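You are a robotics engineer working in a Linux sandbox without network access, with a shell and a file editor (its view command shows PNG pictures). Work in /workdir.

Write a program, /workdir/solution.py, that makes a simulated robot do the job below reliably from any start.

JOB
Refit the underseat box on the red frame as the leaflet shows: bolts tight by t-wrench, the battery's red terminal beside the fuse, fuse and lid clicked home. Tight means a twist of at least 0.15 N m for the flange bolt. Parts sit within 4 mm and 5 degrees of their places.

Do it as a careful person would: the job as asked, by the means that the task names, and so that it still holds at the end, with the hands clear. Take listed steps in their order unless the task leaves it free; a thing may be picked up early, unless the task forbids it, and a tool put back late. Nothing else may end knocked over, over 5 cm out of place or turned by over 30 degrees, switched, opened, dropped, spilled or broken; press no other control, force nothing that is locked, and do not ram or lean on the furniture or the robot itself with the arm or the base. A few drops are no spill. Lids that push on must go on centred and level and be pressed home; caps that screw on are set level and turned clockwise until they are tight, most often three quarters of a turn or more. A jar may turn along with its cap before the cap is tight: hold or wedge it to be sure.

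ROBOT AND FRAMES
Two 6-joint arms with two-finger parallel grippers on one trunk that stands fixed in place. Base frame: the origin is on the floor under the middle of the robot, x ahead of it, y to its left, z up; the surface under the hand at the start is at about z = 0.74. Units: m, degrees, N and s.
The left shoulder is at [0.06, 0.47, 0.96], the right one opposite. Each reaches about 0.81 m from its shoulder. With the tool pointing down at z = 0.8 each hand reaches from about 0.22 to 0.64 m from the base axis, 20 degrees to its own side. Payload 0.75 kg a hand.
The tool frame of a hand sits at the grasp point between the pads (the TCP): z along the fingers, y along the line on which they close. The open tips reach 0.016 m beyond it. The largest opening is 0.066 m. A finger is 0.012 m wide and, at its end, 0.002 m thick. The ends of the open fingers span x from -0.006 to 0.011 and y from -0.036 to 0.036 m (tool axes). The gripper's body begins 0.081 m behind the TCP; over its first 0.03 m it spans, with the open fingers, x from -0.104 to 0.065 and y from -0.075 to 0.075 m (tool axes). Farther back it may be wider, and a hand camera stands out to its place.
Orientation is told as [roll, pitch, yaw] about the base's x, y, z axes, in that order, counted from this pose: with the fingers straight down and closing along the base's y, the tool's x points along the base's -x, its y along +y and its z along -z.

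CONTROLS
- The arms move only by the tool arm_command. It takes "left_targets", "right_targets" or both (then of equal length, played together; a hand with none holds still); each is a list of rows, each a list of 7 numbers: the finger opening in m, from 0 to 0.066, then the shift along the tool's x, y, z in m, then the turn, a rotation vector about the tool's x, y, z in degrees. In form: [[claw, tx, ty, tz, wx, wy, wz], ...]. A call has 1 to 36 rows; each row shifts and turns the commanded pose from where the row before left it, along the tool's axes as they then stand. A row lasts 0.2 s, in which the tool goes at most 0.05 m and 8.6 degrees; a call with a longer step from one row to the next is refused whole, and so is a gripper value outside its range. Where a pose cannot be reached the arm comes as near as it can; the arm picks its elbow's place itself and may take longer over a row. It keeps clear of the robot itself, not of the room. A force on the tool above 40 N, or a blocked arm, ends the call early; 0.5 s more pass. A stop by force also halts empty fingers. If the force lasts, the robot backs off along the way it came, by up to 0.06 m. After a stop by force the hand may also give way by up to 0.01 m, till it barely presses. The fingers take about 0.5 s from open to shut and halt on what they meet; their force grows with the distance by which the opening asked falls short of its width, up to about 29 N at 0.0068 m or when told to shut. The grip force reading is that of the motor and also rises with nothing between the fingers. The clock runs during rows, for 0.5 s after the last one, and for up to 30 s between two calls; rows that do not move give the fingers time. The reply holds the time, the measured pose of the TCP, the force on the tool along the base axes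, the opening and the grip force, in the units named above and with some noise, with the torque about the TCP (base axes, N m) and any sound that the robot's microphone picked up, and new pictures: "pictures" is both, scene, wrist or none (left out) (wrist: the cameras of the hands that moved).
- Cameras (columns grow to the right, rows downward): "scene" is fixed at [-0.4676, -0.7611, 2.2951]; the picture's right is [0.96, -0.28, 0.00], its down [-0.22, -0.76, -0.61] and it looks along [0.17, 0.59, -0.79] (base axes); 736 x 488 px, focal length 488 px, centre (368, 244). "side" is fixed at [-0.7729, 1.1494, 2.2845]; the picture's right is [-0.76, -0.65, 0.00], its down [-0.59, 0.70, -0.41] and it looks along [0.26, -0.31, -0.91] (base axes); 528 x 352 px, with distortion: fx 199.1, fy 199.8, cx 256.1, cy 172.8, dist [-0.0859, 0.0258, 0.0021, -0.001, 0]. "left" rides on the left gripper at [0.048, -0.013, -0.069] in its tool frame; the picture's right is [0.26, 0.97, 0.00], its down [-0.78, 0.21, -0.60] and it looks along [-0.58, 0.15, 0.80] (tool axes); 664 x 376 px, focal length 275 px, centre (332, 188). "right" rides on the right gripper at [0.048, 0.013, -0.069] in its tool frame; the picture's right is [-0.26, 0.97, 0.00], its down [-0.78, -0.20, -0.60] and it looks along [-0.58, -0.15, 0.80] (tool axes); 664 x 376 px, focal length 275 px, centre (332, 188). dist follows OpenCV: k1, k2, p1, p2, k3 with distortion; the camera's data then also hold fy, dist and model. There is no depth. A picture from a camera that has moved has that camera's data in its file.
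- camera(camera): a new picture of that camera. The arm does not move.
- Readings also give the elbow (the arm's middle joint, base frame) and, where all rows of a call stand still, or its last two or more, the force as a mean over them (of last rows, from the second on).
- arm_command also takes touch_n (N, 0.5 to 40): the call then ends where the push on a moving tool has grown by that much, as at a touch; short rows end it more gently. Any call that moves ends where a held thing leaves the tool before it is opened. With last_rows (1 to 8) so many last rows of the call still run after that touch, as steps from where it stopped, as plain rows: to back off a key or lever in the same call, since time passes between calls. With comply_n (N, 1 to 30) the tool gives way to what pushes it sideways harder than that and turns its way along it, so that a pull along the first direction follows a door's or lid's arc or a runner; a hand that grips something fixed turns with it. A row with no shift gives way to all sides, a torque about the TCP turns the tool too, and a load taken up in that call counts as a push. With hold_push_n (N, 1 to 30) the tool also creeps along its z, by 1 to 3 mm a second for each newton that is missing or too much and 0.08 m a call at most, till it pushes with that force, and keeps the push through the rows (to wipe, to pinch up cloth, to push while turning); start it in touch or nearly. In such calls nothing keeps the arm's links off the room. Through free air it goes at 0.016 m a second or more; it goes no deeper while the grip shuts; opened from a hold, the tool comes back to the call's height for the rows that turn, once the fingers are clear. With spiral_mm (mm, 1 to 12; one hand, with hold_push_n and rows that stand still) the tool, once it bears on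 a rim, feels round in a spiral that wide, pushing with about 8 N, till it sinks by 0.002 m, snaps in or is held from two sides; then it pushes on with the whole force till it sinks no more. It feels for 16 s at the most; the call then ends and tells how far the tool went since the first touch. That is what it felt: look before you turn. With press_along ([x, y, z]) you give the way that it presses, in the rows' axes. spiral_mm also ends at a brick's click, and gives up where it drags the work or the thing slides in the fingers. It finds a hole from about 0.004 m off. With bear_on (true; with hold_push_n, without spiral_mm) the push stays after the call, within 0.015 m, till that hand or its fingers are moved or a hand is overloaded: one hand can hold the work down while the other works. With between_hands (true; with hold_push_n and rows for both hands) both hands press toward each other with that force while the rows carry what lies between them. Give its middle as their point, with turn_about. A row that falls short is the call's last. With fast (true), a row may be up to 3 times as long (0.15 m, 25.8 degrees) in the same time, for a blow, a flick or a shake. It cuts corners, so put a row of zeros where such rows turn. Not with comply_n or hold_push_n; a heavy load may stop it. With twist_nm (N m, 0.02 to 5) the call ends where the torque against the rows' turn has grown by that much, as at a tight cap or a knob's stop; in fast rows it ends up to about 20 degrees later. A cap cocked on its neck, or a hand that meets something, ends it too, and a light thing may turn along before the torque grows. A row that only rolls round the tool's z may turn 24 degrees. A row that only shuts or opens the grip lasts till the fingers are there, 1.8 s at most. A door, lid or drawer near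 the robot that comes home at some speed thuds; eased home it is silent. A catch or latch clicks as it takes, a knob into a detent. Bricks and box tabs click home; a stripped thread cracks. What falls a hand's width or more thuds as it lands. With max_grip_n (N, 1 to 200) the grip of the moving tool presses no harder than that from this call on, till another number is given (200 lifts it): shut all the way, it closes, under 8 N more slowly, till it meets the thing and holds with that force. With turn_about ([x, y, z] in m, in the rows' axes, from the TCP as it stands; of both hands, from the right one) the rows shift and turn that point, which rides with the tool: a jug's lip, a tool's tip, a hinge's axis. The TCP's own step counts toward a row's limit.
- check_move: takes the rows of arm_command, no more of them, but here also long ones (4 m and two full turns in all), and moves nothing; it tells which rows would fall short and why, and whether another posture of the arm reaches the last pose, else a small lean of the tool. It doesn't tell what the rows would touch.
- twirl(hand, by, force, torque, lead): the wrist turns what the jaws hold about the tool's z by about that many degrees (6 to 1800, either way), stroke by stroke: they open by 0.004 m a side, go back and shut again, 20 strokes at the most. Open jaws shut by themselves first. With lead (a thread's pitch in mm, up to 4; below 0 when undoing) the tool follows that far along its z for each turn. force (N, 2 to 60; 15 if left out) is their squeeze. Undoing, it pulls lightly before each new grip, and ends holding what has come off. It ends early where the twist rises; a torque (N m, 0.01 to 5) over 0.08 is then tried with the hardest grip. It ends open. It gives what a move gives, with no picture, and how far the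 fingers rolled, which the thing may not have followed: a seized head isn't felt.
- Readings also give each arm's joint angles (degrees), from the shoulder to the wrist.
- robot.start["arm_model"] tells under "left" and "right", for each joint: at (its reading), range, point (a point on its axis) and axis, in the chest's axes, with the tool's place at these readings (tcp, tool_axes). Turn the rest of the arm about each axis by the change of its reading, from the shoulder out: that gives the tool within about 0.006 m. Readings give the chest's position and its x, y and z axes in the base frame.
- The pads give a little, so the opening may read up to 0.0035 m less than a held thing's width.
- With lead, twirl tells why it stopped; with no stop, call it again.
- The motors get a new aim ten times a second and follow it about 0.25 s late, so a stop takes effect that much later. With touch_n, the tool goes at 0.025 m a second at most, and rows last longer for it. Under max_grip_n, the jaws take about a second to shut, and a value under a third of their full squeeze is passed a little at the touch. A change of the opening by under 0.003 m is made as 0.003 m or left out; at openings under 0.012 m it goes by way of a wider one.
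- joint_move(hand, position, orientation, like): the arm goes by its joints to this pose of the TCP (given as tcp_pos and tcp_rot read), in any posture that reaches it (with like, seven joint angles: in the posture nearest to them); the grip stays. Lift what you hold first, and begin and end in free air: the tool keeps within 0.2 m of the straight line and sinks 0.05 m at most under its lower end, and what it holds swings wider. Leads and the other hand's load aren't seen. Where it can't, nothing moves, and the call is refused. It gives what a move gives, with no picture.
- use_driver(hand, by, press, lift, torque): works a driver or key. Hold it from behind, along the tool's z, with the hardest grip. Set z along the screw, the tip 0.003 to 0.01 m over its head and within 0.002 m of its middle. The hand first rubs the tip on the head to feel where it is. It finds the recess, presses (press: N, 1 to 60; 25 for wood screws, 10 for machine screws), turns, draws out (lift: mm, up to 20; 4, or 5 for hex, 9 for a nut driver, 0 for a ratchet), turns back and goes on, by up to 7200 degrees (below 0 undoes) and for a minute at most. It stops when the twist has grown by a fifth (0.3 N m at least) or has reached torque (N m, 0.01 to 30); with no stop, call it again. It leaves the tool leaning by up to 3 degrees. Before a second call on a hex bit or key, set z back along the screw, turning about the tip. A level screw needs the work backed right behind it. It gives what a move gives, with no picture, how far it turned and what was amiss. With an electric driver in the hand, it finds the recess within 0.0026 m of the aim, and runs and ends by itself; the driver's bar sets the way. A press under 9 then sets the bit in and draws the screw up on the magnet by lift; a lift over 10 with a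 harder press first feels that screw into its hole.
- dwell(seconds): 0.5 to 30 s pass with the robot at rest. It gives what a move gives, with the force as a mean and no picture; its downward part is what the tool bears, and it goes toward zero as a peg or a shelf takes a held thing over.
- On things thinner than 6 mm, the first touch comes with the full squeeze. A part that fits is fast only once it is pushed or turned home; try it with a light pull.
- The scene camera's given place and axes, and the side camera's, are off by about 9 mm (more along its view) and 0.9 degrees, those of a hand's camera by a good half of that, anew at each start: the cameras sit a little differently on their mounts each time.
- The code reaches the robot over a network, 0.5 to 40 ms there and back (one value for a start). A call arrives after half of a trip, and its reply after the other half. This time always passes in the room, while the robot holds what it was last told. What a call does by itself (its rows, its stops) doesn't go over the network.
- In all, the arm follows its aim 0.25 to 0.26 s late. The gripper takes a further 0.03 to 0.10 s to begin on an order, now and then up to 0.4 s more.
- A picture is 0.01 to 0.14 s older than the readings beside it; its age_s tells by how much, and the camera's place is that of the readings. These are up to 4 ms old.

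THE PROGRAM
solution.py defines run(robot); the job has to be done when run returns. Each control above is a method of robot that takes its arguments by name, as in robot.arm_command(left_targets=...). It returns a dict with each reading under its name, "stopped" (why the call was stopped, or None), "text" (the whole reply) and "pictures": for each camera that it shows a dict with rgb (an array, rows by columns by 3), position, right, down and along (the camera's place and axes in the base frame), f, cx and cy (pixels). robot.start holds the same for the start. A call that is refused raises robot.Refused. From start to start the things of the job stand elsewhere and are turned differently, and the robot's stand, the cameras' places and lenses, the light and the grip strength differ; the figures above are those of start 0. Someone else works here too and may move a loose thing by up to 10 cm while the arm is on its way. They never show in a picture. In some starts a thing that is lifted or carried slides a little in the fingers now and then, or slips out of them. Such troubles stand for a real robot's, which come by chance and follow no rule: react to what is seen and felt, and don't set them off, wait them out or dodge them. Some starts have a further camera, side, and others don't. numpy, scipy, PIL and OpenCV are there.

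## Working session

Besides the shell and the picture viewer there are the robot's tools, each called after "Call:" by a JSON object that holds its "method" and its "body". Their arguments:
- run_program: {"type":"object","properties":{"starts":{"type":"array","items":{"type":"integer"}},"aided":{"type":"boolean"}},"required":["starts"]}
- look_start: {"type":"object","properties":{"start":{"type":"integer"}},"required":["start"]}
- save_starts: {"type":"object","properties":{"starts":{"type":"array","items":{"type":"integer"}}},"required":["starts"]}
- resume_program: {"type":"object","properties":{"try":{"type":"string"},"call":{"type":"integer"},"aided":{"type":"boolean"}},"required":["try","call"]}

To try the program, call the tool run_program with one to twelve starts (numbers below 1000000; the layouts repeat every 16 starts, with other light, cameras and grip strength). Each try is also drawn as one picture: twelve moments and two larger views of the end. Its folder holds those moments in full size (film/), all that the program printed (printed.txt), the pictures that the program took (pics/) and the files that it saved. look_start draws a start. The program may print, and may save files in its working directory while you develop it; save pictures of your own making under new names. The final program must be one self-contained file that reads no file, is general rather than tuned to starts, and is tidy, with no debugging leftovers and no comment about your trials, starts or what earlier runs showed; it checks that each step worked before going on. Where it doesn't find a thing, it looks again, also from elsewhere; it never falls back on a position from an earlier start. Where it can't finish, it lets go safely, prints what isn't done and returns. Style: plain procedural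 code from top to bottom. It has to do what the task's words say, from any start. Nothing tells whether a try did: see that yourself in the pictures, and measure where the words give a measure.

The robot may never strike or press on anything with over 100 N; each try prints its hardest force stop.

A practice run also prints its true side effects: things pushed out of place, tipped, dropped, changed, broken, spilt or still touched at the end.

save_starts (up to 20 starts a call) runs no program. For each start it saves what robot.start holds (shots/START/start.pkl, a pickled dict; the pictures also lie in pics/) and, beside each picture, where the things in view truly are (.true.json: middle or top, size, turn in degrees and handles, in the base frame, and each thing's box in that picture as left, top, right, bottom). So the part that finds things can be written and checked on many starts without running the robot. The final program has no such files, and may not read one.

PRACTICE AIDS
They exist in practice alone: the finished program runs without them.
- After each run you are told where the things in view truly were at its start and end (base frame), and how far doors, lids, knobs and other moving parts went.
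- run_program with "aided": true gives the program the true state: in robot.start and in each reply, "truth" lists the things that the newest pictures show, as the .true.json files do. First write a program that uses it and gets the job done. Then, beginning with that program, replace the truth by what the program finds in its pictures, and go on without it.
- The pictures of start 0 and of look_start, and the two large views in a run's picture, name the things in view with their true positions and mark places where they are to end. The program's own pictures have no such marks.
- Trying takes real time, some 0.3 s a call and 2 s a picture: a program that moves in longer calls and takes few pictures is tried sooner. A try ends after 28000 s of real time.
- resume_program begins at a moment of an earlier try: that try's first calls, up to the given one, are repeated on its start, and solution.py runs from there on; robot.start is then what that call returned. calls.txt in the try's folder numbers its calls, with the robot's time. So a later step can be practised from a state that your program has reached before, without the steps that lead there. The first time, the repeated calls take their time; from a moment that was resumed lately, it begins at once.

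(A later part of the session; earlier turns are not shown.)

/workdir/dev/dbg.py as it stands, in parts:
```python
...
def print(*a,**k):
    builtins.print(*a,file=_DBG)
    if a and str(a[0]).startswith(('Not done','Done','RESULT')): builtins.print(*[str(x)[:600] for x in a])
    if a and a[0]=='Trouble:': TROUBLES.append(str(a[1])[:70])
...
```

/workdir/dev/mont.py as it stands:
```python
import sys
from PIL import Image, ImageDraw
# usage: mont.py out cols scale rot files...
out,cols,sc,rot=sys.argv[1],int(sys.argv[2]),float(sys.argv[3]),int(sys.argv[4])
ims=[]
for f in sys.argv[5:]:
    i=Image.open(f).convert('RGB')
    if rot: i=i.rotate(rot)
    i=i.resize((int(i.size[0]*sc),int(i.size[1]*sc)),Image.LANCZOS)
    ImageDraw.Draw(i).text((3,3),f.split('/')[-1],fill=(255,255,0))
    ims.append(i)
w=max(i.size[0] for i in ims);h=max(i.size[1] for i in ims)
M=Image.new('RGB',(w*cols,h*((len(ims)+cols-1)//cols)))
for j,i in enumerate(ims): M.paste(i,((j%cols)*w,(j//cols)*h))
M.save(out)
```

Call:
{"method": "run_program", "body": {"starts": [144,145,146,147,149,152,155,157]}}

```text
start 144: the program ran to its end; ended at 3162 s after 1445 calls; force stops 0; side effects: none; picture: runs/078_start144/film.png
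truly, at the start (base frame, m): underseat box middle [0.55, -0.319, 0.795], turned -29.0 degrees; slim battery middle [0.544, 0.352, 0.787], turned -114.0 degrees; flange bolt middle [0.442, 0.474, 0.747], turned -140.0 degrees; flange bolt middle [0.388, 0.484, 0.755], turned -108.0 degrees; flange bolt middle [0.429, 0.415, 0.747], turned 37.0 degrees; flange bolt middle [0.363, 0.324, 0.755], turned 79.0 degrees; fuse block middle [0.307, 0.223, 0.748], turned -166.0 degrees; battery lid middle [0.597, 0.506, 0.749], turned 169.0 degrees; short t-wrench middle [0.395, 0.54, 0.83], turned 0.0 degrees
truly, at the end (base frame, m): underseat box middle [0.495, 0.05, 0.809], turned -90.0 degrees; slim battery middle [0.495, 0.162, 0.805], turned -90.0 degrees; flange bolt middle [0.445, 0.232, 0.863], turned -32.0 degrees; flange bolt middle [0.41, -0.132, 0.863], turned -34.0 degrees; battery lid middle [0.494, 0.157, 0.864], turned -90.0 degrees; lid middle [0.243, -0.661, 1.121], turned 177.0 degrees; spray can middle [0.243, -0.661, 1.037], turned 177.0 degrees; coolant bottle middle [0.382, -0.657, 1.059], turned 176.0 degrees; short t-wrench middle [0.394, 0.54, 0.83], turned 3.0 degrees; motor oil bottle middle [0.094, -0.655, 1.059], turned -180.0 degrees; motor oil bottle middle [-0.044, -0.655, 1.059], turned 177.0 degrees
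Trouble: the bolt 4 is not where it was
Done.

start 145: the program ran to its end; ended at 3210 s after 1492 calls; force stops 0; side effects: none; picture: runs/078_start145/film.png
truly, at the start (base frame, m): underseat box middle [0.561, -0.474, 0.795], turned -5.0 degrees; slim battery middle [0.625, 0.154, 0.787], turned 74.0 degrees; flange bolt middle [0.354, 0.322, 0.747], turned 143.0 degrees; flange bolt middle [0.394, 0.195, 0.749], turned -175.0 degrees; flange bolt middle [0.341, 0.216, 0.747], turned 139.0 degrees; flange bolt middle [0.375, 0.156, 0.747], turned 147.0 degrees; fuse block middle [0.472, 0.202, 0.753], turned 7.0 degrees; battery lid middle [0.589, 0.307, 0.749], turned -94.0 degrees; short t-wrench middle [0.445, 0.39, 0.83], turned 0.0 degrees
truly, at the end (base frame, m): underseat box middle [0.545, -0.1, 0.809], turned -90.0 degrees; slim battery middle [0.546, 0.011, 0.805], turned -90.0 degrees; flange bolt middle [0.595, 0.082, 0.863], turned -28.0 degrees; flange bolt middle [0.46, -0.282, 0.863], turned -2.0 degrees; battery lid middle [0.545, 0.007, 0.864], turned -90.0 degrees; short t-wrench middle [0.44, 0.393, 0.831], turned 177.0 degrees; lid middle [0.293, -0.811, 1.121], turned 177.0 degrees; spray can middle [0.293, -0.811, 1.037], turned 177.0 degrees; motor oil bottle middle [0.144, -0.805, 1.059], turned -180.0 degrees; lid middle [0.144, -0.805, 1.163], turned -180.0 degrees; coolant bottle middle [0.432, -0.807, 1.059], turned 176.0 degrees; lid middle [0.432, -0.807, 1.163], turned 176.0 degrees
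Done.

start 146: the program ran to its end; ended at 3348 s after 1529 calls; force stops 0; side effects: none; picture: runs/078_start146/film.png
truly, at the start (base frame, m): underseat box middle [0.626, -0.512, 0.795], turned 30.0 degrees; slim battery middle [0.647, 0.164, 0.787], turned -49.0 degrees; flange bolt middle [0.389, 0.214, 0.746], turned -146.0 degrees; flange bolt middle [0.359, 0.253, 0.747], turned 128.0 degrees; flange bolt middle [0.475, 0.179, 0.747], turned -126.0 degrees; flange bolt middle [0.387, 0.081, 0.747], turned -46.0 degrees; fuse block middle [0.352, 0.134, 0.748], turned -7.0 degrees; battery lid middle [0.574, 0.292, 0.749], turned -92.0 degrees; short t-wrench middle [0.445, 0.39, 0.83], turned 0.0 degrees
truly, at the end (base frame, m): underseat box middle [0.546, -0.1, 0.809], turned -90.0 degrees; slim battery middle [0.547, 0.012, 0.805], turned -90.0 degrees; flange bolt middle [0.46, -0.282, 0.863], turned -11.0 degrees; battery lid middle [0.546, 0.007, 0.864], turned -90.0 degrees; short t-wrench middle [0.446, 0.39, 0.83], turned 177.0 degrees; lid middle [0.293, -0.811, 1.121], turned 177.0 degrees; spray can middle [0.293, -0.811, 1.037], turned 177.0 degrees; motor oil bottle middle [0.144, -0.805, 1.059], turned -180.0 degrees; lid middle [0.144, -0.805, 1.163], turned -180.0 degrees; coolant bottle middle [0.432, -0.807, 1.059], turned 176.0 degrees; lid middle [0.432, -0.807, 1.163], turned 176.0 degrees
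Trouble: the fingers missed the bolt 4
Trouble: a straight move is out of reach of the right arm
Done.

start 147: the program ran to its end; ended at 2989 s after 1452 calls; force stops 7, the hardest at 40 N; side effects: none; picture: runs/078_start147/film.png
truly, at the start (base frame, m): underseat box middle [0.541, -0.334, 0.795], turned 166.0 degrees; slim battery middle [0.627, 0.317, 0.787], turned -84.0 degrees; flange bolt middle [0.454, 0.346, 0.747], turned -49.0 degrees; fuse block middle [0.497, 0.318, 0.748], turned 175.0 degrees; battery lid middle [0.575, 0.446, 0.749], turned -97.0 degrees; short t-wrench middle [0.395, 0.54, 0.83], turned 0.0 degrees
truly, at the end (base frame, m): underseat box middle [0.495, 0.05, 0.809], turned -90.0 degrees; slim battery middle [0.627, 0.317, 0.787], turned -84.0 degrees; flange bolt middle [0.41, -0.132, 0.863], turned 11.0 degrees; fuse block middle [0.497, 0.318, 0.748], turned 175.0 degrees; battery lid middle [0.575, 0.446, 0.749], turned -97.0 degrees; lid middle [0.243, -0.661, 1.121], turned 177.0 degrees; spray can middle [0.243, -0.661, 1.037], turned 177.0 degrees; coolant bottle middle [0.382, -0.657, 1.059], turned 176.0 degrees; lid middle [0.382, -0.657, 1.163], turned 176.0 degrees; short t-wrench middle [0.394, 0.539, 0.83], turned -1.0 degrees; motor oil bottle middle [0.094, -0.655, 1.059], turned -180.0 degrees; lid middle [0.094, -0.655, 1.163], turned -180.0 degrees; motor oil bottle middle [-0.044, -0.655, 1.059], turned 177.0 degrees
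Trouble: the right arm was stopped in row 9 (right hand): the force on the tool passed its limit at 40 N (the readings are from after the stop); the commanded pose is now the measured one
Trouble: the right arm was stopped in row 7 (right hand): the force on the tool passed its limit at 40 N (the readings are from after the stop); the commanded pose is now the measured one
Trouble: the right arm was stopped in row 5 (right hand): the force on the tool passed its limit at 40 N (the readings are from after the stop); the commanded pose is now the measured one
Trouble: the right arm was stopped in row 5 (right hand): the force on the tool passed its limit at 40 N (the readings are from after the stop); the commanded pose is now the measured one
Trouble: the right arm was stopped in row 5 (right hand): the force on the tool passed its limit at 40 N (the readings are from after the stop); the commanded pose is now the measured one
Trouble: the right arm was stopped in row 6 (right hand): the force on the tool passed its limit at 40 N (the readings are from after the stop); the commanded pose is now the measured one
Trouble: the right arm was stopped in row 7 (right hand): the force on the tool passed its limit at 40 N (the readings are from after the stop); the commanded pose is now the measured one
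Trouble: the wrench has swung in the fingers
Not done: tightening bolt 4, the wrench back in its stand, the battery, the fuse, the lid

start 149: the program ran to its end; ended at 4038 s after 1995 calls; force stops 0; side effects: none; picture: runs/078_start149/film.png
truly, at the start (base frame, m): underseat box middle [0.514, -0.381, 0.795], turned -94.0 degrees; slim battery middle [0.719, 0.259, 0.787], turned -122.0 degrees; flange bolt middle [0.531, 0.334, 0.747], turned -146.0 degrees; flange bolt middle [0.401, 0.307, 0.747], turned 124.0 degrees; flange bolt middle [0.452, 0.215, 0.747], turned -144.0 degrees; fuse block middle [0.381, 0.125, 0.748], turned 139.0 degrees; battery lid middle [0.651, 0.385, 0.749], turned -93.0 degrees; short t-wrench middle [0.495, 0.49, 0.83], turned 0.0 degrees
truly, at the end (base frame, m): underseat box middle [0.595, 0.0, 0.809], turned -90.0 degrees; slim battery middle [0.594, 0.112, 0.805], turned -90.0 degrees; flange bolt middle [0.51, -0.182, 0.863], turned 128.0 degrees; battery lid middle [0.595, 0.107, 0.864], turned -90.0 degrees; lid middle [0.343, -0.711, 1.121], turned 177.0 degrees; motor oil bottle middle [0.194, -0.705, 1.059], turned -180.0 degrees; spray can middle [0.343, -0.711, 1.037], turned 177.0 degrees; lid middle [0.194, -0.705, 1.163], turned -180.0 degrees; short t-wrench middle [0.494, 0.49, 0.83], turned 3.0 degrees; coolant bottle middle [0.483, -0.706, 1.059], turned 176.0 degrees; lid middle [0.483, -0.706, 1.163], turned 176.0 degrees; motor oil bottle middle [0.056, -0.705, 1.059], turned 177.0 degrees; lid middle [0.056, -0.705, 1.163], turned 177.0 degrees
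Trouble: the wrench does not go in
Trouble: a straight move is out of reach of the right arm
Trouble: a straight move is out of reach of the right arm
Done.

start 152: the program ran to its end; ended at 4207 s after 2090 calls; force stops 1, the hardest at 40 N; side effects: none; picture: runs/078_start152/film.png
truly, at the start (base frame, m): underseat box middle [0.5, -0.385, 0.795], turned -77.0 degrees; slim battery middle [0.521, 0.267, 0.787], turned -153.0 degrees; flange bolt middle [0.321, 0.404, 0.755], turned -114.0 degrees; flange bolt middle [0.414, 0.345, 0.747], turned 56.0 degrees; flange bolt middle [0.282, 0.334, 0.747], turned -127.0 degrees; fuse block middle [0.419, 0.27, 0.748], turned 106.0 degrees; battery lid middle [0.545, 0.447, 0.749], turned 146.0 degrees; short t-wrench middle [0.345, 0.49, 0.83], turned 0.0 degrees
truly, at the end (base frame, m): underseat box middle [0.445, 0.0, 0.809], turned -90.0 degrees; slim battery middle [0.445, 0.112, 0.805], turned -90.0 degrees; flange bolt middle [0.36, -0.182, 0.863], turned -61.0 degrees; flange bolt middle [0.395, 0.182, 0.863], turned 3.0 degrees; battery lid middle [0.445, 0.108, 0.864], turned -90.0 degrees; short t-wrench middle [0.344, 0.49, 0.83], turned -179.0 degrees; coolant bottle middle [0.333, -0.707, 1.059], turned 176.0 degrees; lid middle [0.333, -0.707, 1.163], turned 176.0 degrees; lid middle [0.193, -0.711, 1.121], turned 177.0 degrees; spray can middle [0.193, -0.711, 1.037], turned 177.0 degrees; motor oil bottle middle [0.044, -0.705, 1.059], turned -180.0 degrees
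Trouble: the bolt 3 is not well in the hand
Trouble: the fuse does not click home
Trouble: the fuse does not go in
Trouble: the left arm was stopped in row 3 (left hand): the force on the tool passed its limit at 40 N (the readings are from after the stop); the commanded pose is now the measured one
Done.

start 155: the program ran to its end; ended at 3108 s after 1449 calls; force stops 0; side effects: none; picture: runs/078_start155/film.png
truly, at the start (base frame, m): underseat box middle [0.427, -0.434, 0.795], turned 88.0 degrees; slim battery middle [0.636, 0.206, 0.787], turned 61.0 degrees; flange bolt middle [0.428, 0.347, 0.746], turned -48.0 degrees; flange bolt middle [0.361, 0.284, 0.755], turned -17.0 degrees; flange bolt middle [0.461, 0.221, 0.747], turned -127.0 degrees; flange bolt middle [0.46, 0.188, 0.747], turned 104.0 degrees; fuse block middle [0.307, 0.359, 0.748], turned -142.0 degrees; battery lid middle [0.583, 0.336, 0.749], turned -90.0 degrees; short t-wrench middle [0.395, 0.44, 0.83], turned 0.0 degrees
truly, at the end (base frame, m): underseat box middle [0.495, -0.05, 0.809], turned -90.0 degrees; slim battery middle [0.496, 0.062, 0.805], turned -90.0 degrees; flange bolt middle [0.41, -0.232, 0.863], turned 107.0 degrees; fuse block middle [0.443, 0.021, 0.833], turned 89.0 degrees; battery lid middle [0.495, 0.057, 0.864], turned -91.0 degrees; short t-wrench middle [0.394, 0.44, 0.83], turned 2.0 degrees; lid middle [0.243, -0.761, 1.121], turned 177.0 degrees; spray can middle [0.243, -0.761, 1.037], turned 177.0 degrees; coolant bottle middle [0.382, -0.757, 1.059], turned 176.0 degrees; lid middle [0.382, -0.757, 1.163], turned 176.0 degrees; motor oil bottle middle [0.094, -0.755, 1.059], turned -180.0 degrees; lid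 middle [0.094, -0.755, 1.163], turned -180.0 degrees; motor oil bottle middle [-0.044, -0.755, 1.059], turned 177.0 degrees; lid middle [-0.044, -0.755, 1.163], turned 177.0 degrees
Trouble: the right arm was stopped in row 10 (right hand): the held thing left the tool; the commanded pose is now the measured one
Done.

start 157: the program ran to its end; ended at 3324 s after 1550 calls; force stops 0; side effects: none; picture: runs/078_start157/film.png
truly, at the start (base frame, m): underseat box middle [0.468, -0.344, 0.795], turned -19.0 degrees; slim battery middle [0.606, 0.329, 0.787], turned -71.0 degrees; flange bolt middle [0.403, 0.461, 0.755], turned 101.0 degrees; flange bolt middle [0.423, 0.368, 0.749], turned -1.0 degrees; flange bolt middle [0.493, 0.35, 0.747], turned -136.0 degrees; flange bolt middle [0.397, 0.283, 0.747], turned -118.0 degrees; battery lid middle [0.597, 0.517, 0.749], turned 160.0 degrees; short t-wrench middle [0.395, 0.54, 0.83], turned 0.0 degrees
truly, at the end (base frame, m): underseat box middle [0.496, 0.05, 0.809], turned -90.0 degrees; slim battery middle [0.495, 0.162, 0.805], turned -90.0 degrees; flange bolt middle [0.445, 0.232, 0.863], turned -63.0 degrees; flange bolt middle [0.41, -0.132, 0.863], turned -122.0 degrees; battery lid middle [0.496, 0.157, 0.864], turned -89.0 degrees; lid middle [0.243, -0.661, 1.121], turned 177.0 degrees; spray can middle [0.243, -0.661, 1.037], turned 177.0 degrees; coolant bottle middle [0.382, -0.657, 1.059], turned 176.0 degrees; lid middle [0.382, -0.657, 1.163], turned 176.0 degrees; short t-wrench middle [0.394, 0.54, 0.83], turned 2.0 degrees; motor oil bottle middle [0.094, -0.655, 1.059], turned -180.0 degrees; motor oil bottle middle [-0.044, -0.655, 1.059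], turned 177.0 degrees
Done.
```

```bash
cd /workdir; cat > tmp/jm.py <<'E'
import glob,sys
d='/workdir/runs/'+sys.argv[1]
L=[l.split() for l in open(d+'/calls.txt')]
F=sorted((f for f in glob.glob(d+'/pics/*t.png')),key=lambda f:int(f.split('/')[-1].split('_')[0]))
cams=[l for l in L if l[3]=='camera'];F=F[-len(cams):];N={c[0]:f.split('/')[-1][:-4].replace('_left','L').replace('_right','R') for c,f in zip(cams,F)}
a,b=int(sys.argv[2]),int(sys.argv[3]);out=[];t=0
for l in L[a-1:b]:
    out.append(N[l[0]] if l[3]=='camera' else ('\nJM%s'%l[0] if l[3]=='joint_move' else '%.0f'%(float(l[1])-t)));t=float(l[1])
print(' '.join(out))
E
python tmp/jm.py 078_start147 1000 1452
```

```text
2144 1 1067R 5 2 5 2 1073R 5 1 5 1 1078R 5 1 5 1 1083R 5 1 5 2 1088R 5 1 5 2 1093R 5 1 5 2 1098R 5 1 5 2 1103R 1 1105R 3 1107R 2 1 1 2 3 4 4 1115L 4 1117L 1118R 8 2 1 1 1 2 2 2 6 1129L 1130L 1131R 2 1 1 1 1 1 1 2 2 1141L 1142R 2 1 1 1 1 1 1 2 2 1152L 1153R 2 1 1 1 1 1 1 2 2 1163L 1164R 2 1 1 1 1 1 1 2 2 1174L 1175R 2 1 1 1 1 1 2 2 1184L 1185R 2 1 2 2 1190L 1191R 2 1 1 2 2 1197L 1198R 3 1 1 1 2 2 1205L 1206R 2 1 1 2 2 1212L 1213R 1 1 2 2 1218L 1219R 2 1 1 1 1 1 1 2 2 1230L 1231R 2 1 1 1 2 2 1238L 1239R 2 1 1 1 1 1 1 2 2 1249L 1250R 2 1 1 1 1 2 1 6 1 2 1261R 3 1 2 1 1 1 2 
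JM1201 1 2 1 1 1274R 2 1276R 2 1 2 1 1 1 2 
JM1216 1 2 1 1 1289R 2 1291R 2 1 1 1 2 3 2 5 1300L 4 1302L 1303R 8 2 1 2 2 2 5 1312L 1313L 1314R 2 1 1 1 1 1 1 2 1 6 1 2 1327R 4 1 5 2 1332R 5 1 5 1 1337R 5 1 5 2 1342R 5 1 5 2 1347R 5 2 5 2 1352R 5 1 5 2 1357R 5 1 5 2 1362R 5 1 5 1 1367R 5 1 5 2 1373R 5 1 5 1 1378R 5 1 5 2 1383R 5 1 5 2 1388R 5 1 5 2 1393R 5 1 5 2 1398R 5 1 5 2 1403R 5 1 5 2 1408R 5 1 5 1 1413R 5 1 5 2 1418R 5 1 5 2 1423R 1 1425R 3 1427R 2 1 1 1 1 2 2 
JM1365 1 5 1439L 3 1441L 2 1443L 6 2 
JM1375 1 2 
JM1378 1 7 1452L 8 1 1455L 3 1457L 5 2 
JM1389 1 2 
JM1392 1 2 
JM1395 1 2 
JM1398 1 3 6 1473L 3 1475L 1476R 11 3 4 1480L 5 1482L 1483R 8 4 1486L 3 1 1 1 1 1 1 2 5 7 6 1498R 2 1500R 1501L 7 2 7 1506R 1507R 1508L 2 1 1 1 1 1 1 2 2 1 2 1520L 1 7 1 7
```

View /workdir/runs/078_start147/film.png

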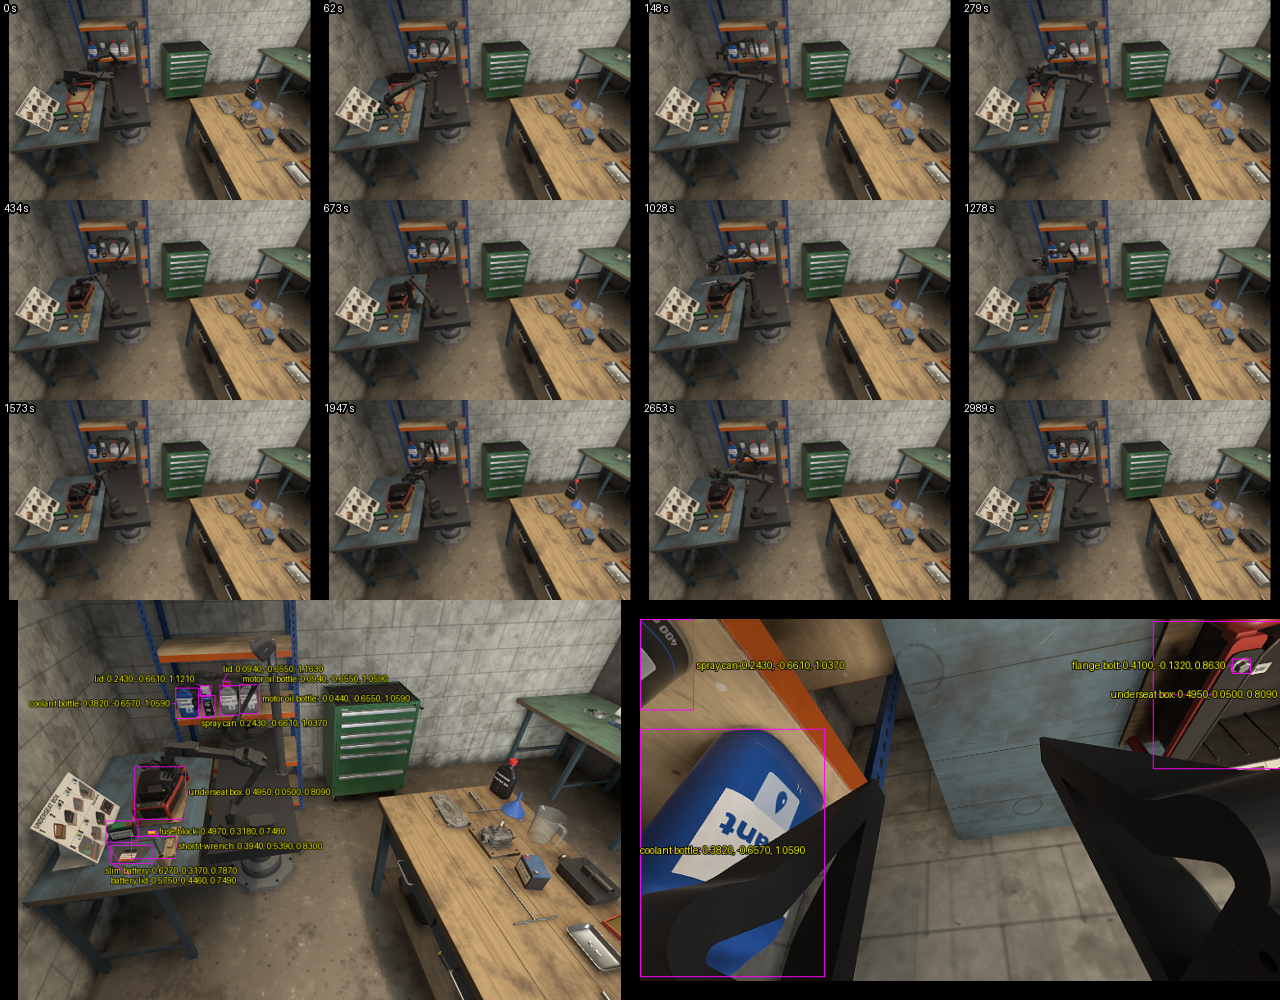

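```bash
cd /workdir; P=runs/078_start147/pics; python dev/mont.py tmp/a.png 3 0.95 0 $P/1423_right.png $P/1427_right.png $P/1439_left.png $P/1441_left.png $P/1443_left.png $P/1452_left.png $P/1455_left.png $P/1457_left.png $P/1473_left.png $P/1475_left.png $P/1476_right.png $P/1483_right.png; sed -n 1356,1366p runs/078_start147/calls.txt; python tmp/jm.py 078_start149 560 1800 | cut -c1-1500; grep -h "   lifted" runs/07*/debug.txt | sed 's/[][]/ /g' | awk '{print int(sqrt($2*$2+$3*$3+$4*$4))}' | sort -n | uniq -c | awk '{printf "%s:%s ",$2,$1}'
```

```text
1356 2789.8 s arm_command
1357 2789.9 s camera
1358 2792.0 s arm_command
1359 2793.1 s arm_command
1360 2794.2 s arm_command
1361 2795.3 s arm_command
1362 2796.4 s arm_command
1363 2798.7 s arm_command
1364 2801.0 s arm_command
1365 2801.7 s joint_move
1366 2802.7 s arm_command
1342 616L 5 1 5 1 621L 5 1 5 1 627L 5 1 5 1 632L 5 1 5 1 637L 5 1 5 1 642L 5 1 5 1 647L 5 1 5 1 652L 5 1 5 1 658L 5 1 5 1 663L 5 1 5 1 668L 5 1 5 1 673L 5 1 5 1 678L 5 1 5 1 683L 5 1 5 1 689L 5 1 5 2 694L 5 1 5 1 699L 5 1 5 1 704L 1 706L 3 708L 2 1 1 1 2 3 4 6 717R 8 3 721R 722L 8 3 1 1 2 2 2 5 731R 732R 733L 2 1 1 1 1 2 2 741R 742L 2 1 1 1 1 1 1 2 2 752R 753L 1 1 1 1 2 2 760R 761L 2 1 2 2 766R 767L 2 1 1 2 2 773R 774L 2 1 1 1 1 1 2 2 783R 784L 2 1 1 1 1 1 1 2 2 795R 796L 3 1 1 1 1 1 1 2 2 806R 807L 2 1 1 1 1 1 1 2 2 817R 818L 2 1 1 1 1 1 1 2 2 828R 829L 1 1 1 1 1 1 1 2 2 839R 840L 2 1 1 1 1 1 1 2 2 850R 851L 2 1 1 1 1 1 1 2 2 861R 862L 2 1 1 1 1 1 1 2 2 873R 874L 2 1 1 1 1 1 1 2 2 884R 885L 2 1 1 1 1 1 1 2 2 895R 896L 1 1 1 1 1 1 1 2 2 906R 907L 1 1 1 1 1 1 1 2 2 917R 918L 1 1 1 1 1 1 1 2 2 928R 929L 1 6 6 933R 4 935R 2 937R 5 5 4 942R 5 944R 945L 7 4 948R 3 1 1 1 1 2 5 1 4 958L 3 960L 961R 5 5 964L 3 1 1 1 1 1 2 4 3 7 975R 3 977R 978L 9 3 1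 1 1 2 2 2 5 989R 990R 991L 2 1 1 1 1 2 1 6 1 1 1002L 2 1 5 1 1007L 1 1009L 3 1011L 2 1 2 1 1 1 1 
JM956 1 2 1 1 1024L 1 1026L 2 1 2 2 1 
JM969 1 2 1 1 1037L 1 1039L 2 1 2 1 1 1 1 1 
JM985 1 2 1 1 1053L 1 1055L 2 1 1 1 2 3 2 8 1065R 8 5 1068R 1069L 7 3 1 1 1 2 2 2 6 1079R 1080R 1081L 2 1 1 1 1 1 2 1 6 1 1 1093L 4 1 5 2 1098L 5 1 5 1 1103L 5 1 5 1 1108L 5 1 5 1 1114L 5 1 5 1 1119L 5 1 5 1 1124L 5 1 5 1 1129L 5 1 5 1 1134L 5 1 5 1 1139L 5 1 5 1 1144L 5 1 5 1 1149L 5 1 5 2 1154L 5 1 5 1 1160L 5 1 5 1 1165L 5 1 5 2 1170L 5 1 5 1 1175L 5 1 5 1 1180L 5 1 5 1 1185L 5 1 5 1 1190L 1 1192L 3 1194L 2 1 1 1 1 2 3 4 6 1204R 3 1206R 1207L 6 3 1 1 2 2 2 5 1217R 1218R 1219L 2 1 1 1 2 2 1226R 1227L 2 1 1 1 1 1 2 2 1236R 1237L 2 1 1 1 1 1 1 2 2 1247R 1248L 2 1 1 1 1 1 1 2 2 1258R 1259L 2 1 1 1 1 1 2 2 1268R 1269L 2 1 1 1 1 1 1 2 2 1279R 1280L 2 1 1 1 2 2 1287R 1288L 4 1 1 1 1 1 1 2 2 1298R 1299L 2 1 1 1 1 1 1 2 1 6 1 1 1313L 2 1 2 1 1 1 1 2 
JM1254 1 2 1 1 1327L 2 1329L 2 1 2 1 1 1 
JM1268 1 2 1 1 1341L 1 1343L 2 1 2 1 1 1 1 1 
JM1284 1 2 1 1 1357L 1 1359L 2 1 1 1 1 2 3 3 3 1369R 2 1371R 1372L 5 4 1375R 3 1 1 1 1 1 2 5 3 6 1386L 3 1388L 1389R 9 3 1 1 2 1 2 2 5 1400L 1401L 1402R 2 1 1 1 2 1 5 2 1 1412R 4 1 5 1 1417R 5 1 5 1 1422R 5 1 5 1 1427R 5 1 5 1 1432R 5 1 5 1 1437R 5 1 5 1 1442R 5 1 5 1 1447R 5 1 5 1 1452R 5 1 5 1 1457R 5 1 5 1 1462R 5 1 5 1 1468R 5 1 5 1 1473R 5 1 5 1 1478R 5 1 5 1 1483R 5 1 5 1 1488R 5 1 5 1 1493R 5 1 5 1 1498R 5 1 5 2 1503R 1 1505R 3 1507R 4 1 2 1 1 3 
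JM1444 1 2 1 1 1519R 2 1521R 2 1 2 1 1 2 
JM1458 1 2 1 1 1533R 2 1535R 3 1 1 1 1 2 3 2 6 1546L 2 1548L 1549R 6 3 1 1 2 2 2 6 1558L 1559L 1560R 2 1 1 1 2 1 6 1 1 1570R 3 1 5 1 1575R 5 1 5 1 1580R 5 1 5 1 1585R 5 1 5 1 1590R 5 1 5 1 1595R 5 1 5 1 1600R 5 1 5 1 1605R 5 1 5 1 1610R 5 1 5 1 1616R 5 1 5 1 1621R 5 1 5 1 1626R 5 1 5 1 1631R 6 1 5 1 1636R 5 1 5 1 1641R 6 1 5 1 1646R 5 1 5 1 1651R 5 1 5 1 1656R 5 1 5 1 1661R 5 1 5 1 1666R 1 1668R 3 1670R 2 1 1 2 3 4 6 1678L 2 1680L 1681R 7 2 1 1 1 2 2 2 6 1692L 1693L 1694R 2 1 1 1 1 1 1 2 2 1704L 1705R 1 1 1 2 2 1711L 1712R 2 1 1 1 2 2 1719L 1720R 1 1 1 1 2 2 1727L 1728R 2 1 1 1 2 2 1735L 1736R 2 1 1 1 1 1 1 
JM1671 1 8 1 5 7 1750L 2 1752L 1753R 7 3 1 1 1 2 2 2 6 1763L 1764L 1765R 2 1 1 1 1 2 1 6 1 1 1776R 2 1 5 1 1781R 1 1783R 3 1785R 3 1 1 2 3 4 6 1794L 2 1796L 1797R 8 1 3 6 1802L 2 1804L 1805R 7 3 1 1 2 2 2 5 1814L 1815L 1816R 2 1 1 1 1 2 1 6 1 1 1827R 4 1 5 1 1832R 1 1834R 3 1836R 3 1 2 1 1 1 1 4 
JM1771 1 2 1 1 1850R 2 1852R 2 1 1 1 1 2 3 5 4 1862L 4 1864L 1865R 6 7 1868L 3 1 1 2 7 5
1:1 19:1 20:1 21:3 22:15 23:26 24:45 25:43 26:17 27:6 
```

View /workdir/tmp/a.png

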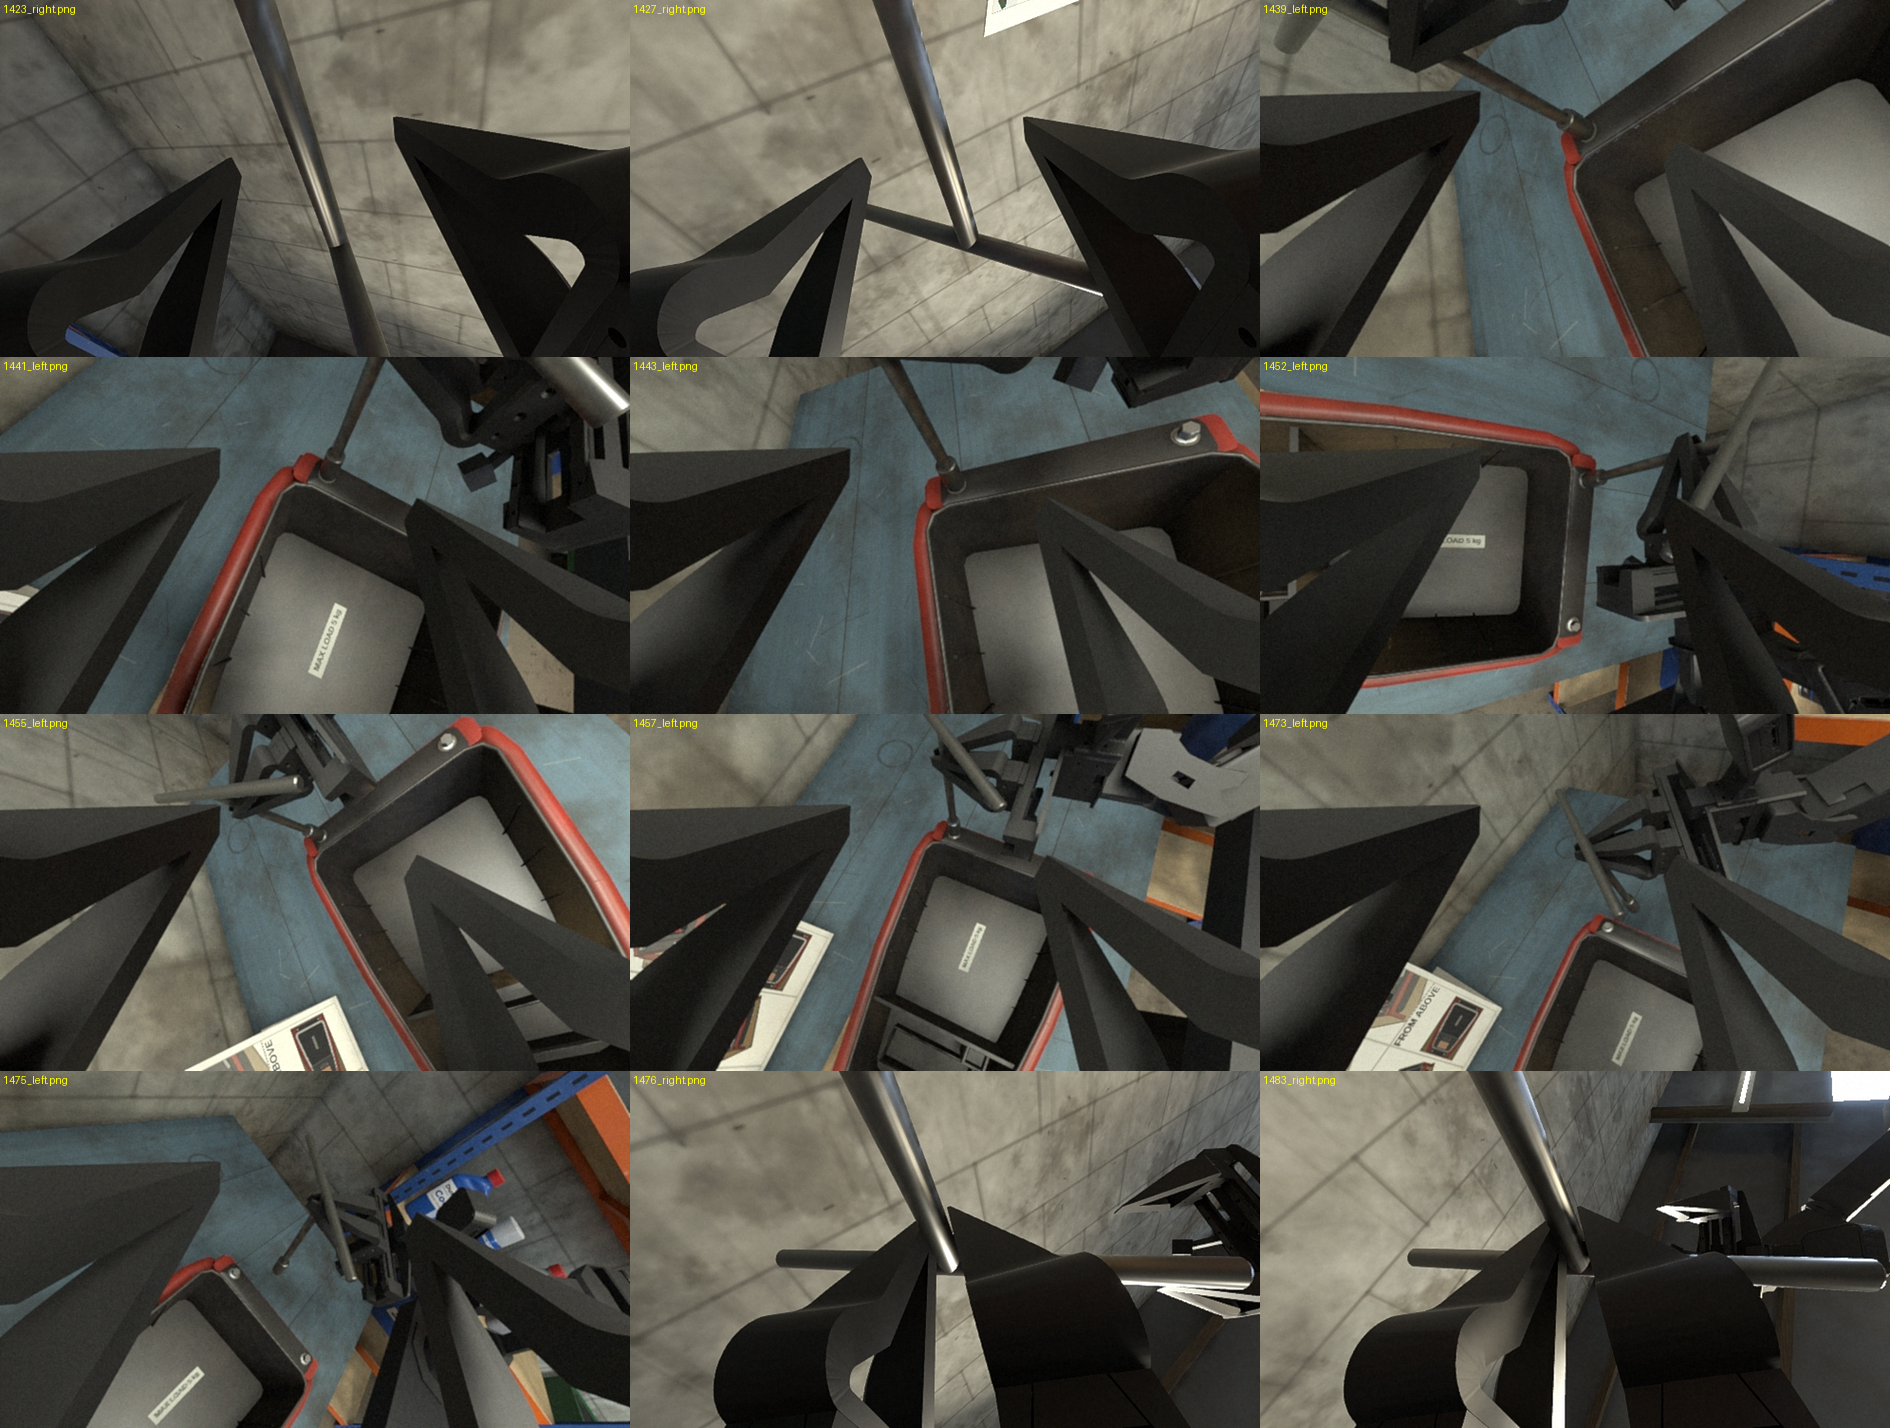

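```bash
cd /workdir; cmp solution.py tmp/bak/final_2202.py && echo same; ls; grep -n "def lift_wrench" -A60 src/p9a.py; grep -n "def do" -A50 src/p9b.py
```

```text
same
dev
pics
runs
shots
solution.py
src
start0
tmp
351:def lift_wrench(h, azimuth):
352-    """Take the wrench by its shaft and lift it off the bolt. Where the socket binds, take it anew."""
353-    W = PLACE['wrench']
354-    for aside in (0, 5, -5, 10, -10):
355-        swing(h, W[:3, 3], azimuth + aside, 0.026)
356-        learn(h)
357-        settle(h, beside(W, azimuth + aside, *SHAFT), tolerance=0.001, lever=0.05, tries=3)
358-        grasp_shaft(h)
359-        T = goal(h)
360-        line(h, up(0.025) @ T, step=0.004)
361-        print('   lifted', desc(inv(T) @ here(h)))  # DBG
362-        if here(h)[2, 3] > T[2, 3] + 0.012:
363-            return line(h, up(0.075) @ T, step=0.005)
364-        line(h, T, step=0.005)
365-        put('wrench', W)
366-        hold(h)
367-        follow(h, [joints(h)], 0.026)
368-    raise Failed('the wrench binds on the bolt')
369-
370-
371-def tighten(n):
372-    """Run the n-th bolt down with the wrench, and tighten it by the bar. If a mishap has taken it out of its
373-    hole, start it anew."""
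374-    name = BOLTS[n]
375-    if NOW['chance'] in (1, 3) and empty(n):
376-        FITTED.discard(name)
377-    if name not in FITTED:
378-        if holder('wrench'):
379-            return_wrench()
380-        start_bolt(n)
381-    h = 'left' if PLACE[name][1, 3] > PLACE['box'][1, 3] else 'right'
382-    get_wrench(h)
383-    place = PLACE[name][:2, 3]
384-    seated = np.r_[place, hole('box', n, COLLAR_TOP)[2]]
385-    low, high = sweep(h, seated)
386-    centre = (low + high) / 2
387-    print('   sweep', low, high)  # DBG
388-    engage(h, name, centre)
389-    stops, turned = 0, 0
390-    for attempt in range(10):
391-        if not attempt or turned > 70:
392-            run_down(h, name, max(low, centre - 57), min(high, centre + 57))
393-            turned = 0
394-        put('wrench', pose(PLACE['wrench'][:3, :3], seated + 0.0015 * Z))
395-        put(name, pose(PLACE[name][:3, :3], seated))
396-        azimuth = low + (bearing(PLACE['wrench'][:3, 0]) - low) % 180
397-        if not low + 40 < azimuth < high:
398-            turn = -60 if azimuth - 60 > low + 40 and azimuth - 60 < high else 60
399-            lift_wrench(h, centre - turn / 2)
400-            engage(h, name, centre + turn / 2)
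401-            continue
402-        stopped, more = pull_bar(h, name, azimuth, max(low, azimuth - 55), TWISTS[stops])
403-        stops, turned = stops + stopped, turned + more
404-        print('   tight?', stops, round(turned))  # DBG
405-        if stopped and (turned > 20 or stops == len(TWISTS)):
406-            return lift_wrench(h, centre)
407-    raise Failed('the %s does not get tight' % name)
408-
409-
410-def return_wrench():
411-    """Put the wrench back. The hands meet at an angle that leaves its bar pointing about as it did at first."""
44:def do(step, arguments):
45-    """Do a step, trying again after a mishap; tells if it got done."""
46-    for attempt in range(8):
47-        NOW['chance'] = min(attempt, 4)
48-        try:
49-            if attempt:
50-                recover()
51-            step(*arguments)
52-            return True
53-        except Exception as trouble:    # a failed check, a refused call, or pictures that show too little to go on
54-            print('Trouble:', trouble)
55-    return False
56-
57-
58-def run(robot):
59-    begin(robot)
60-    left = list(STEPS)
61-    while left and do(*left[0][1:]):
62-        left.pop(0)
63-    if holder('wrench') and not do(return_wrench, ()) and holder('wrench'):
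64-        do(set_down, (holder('wrench'),))
65-    do(recover, ())
66-    print('Not done: ' + ', '.join(what for what, _, _ in left) if left else 'Done.')
```

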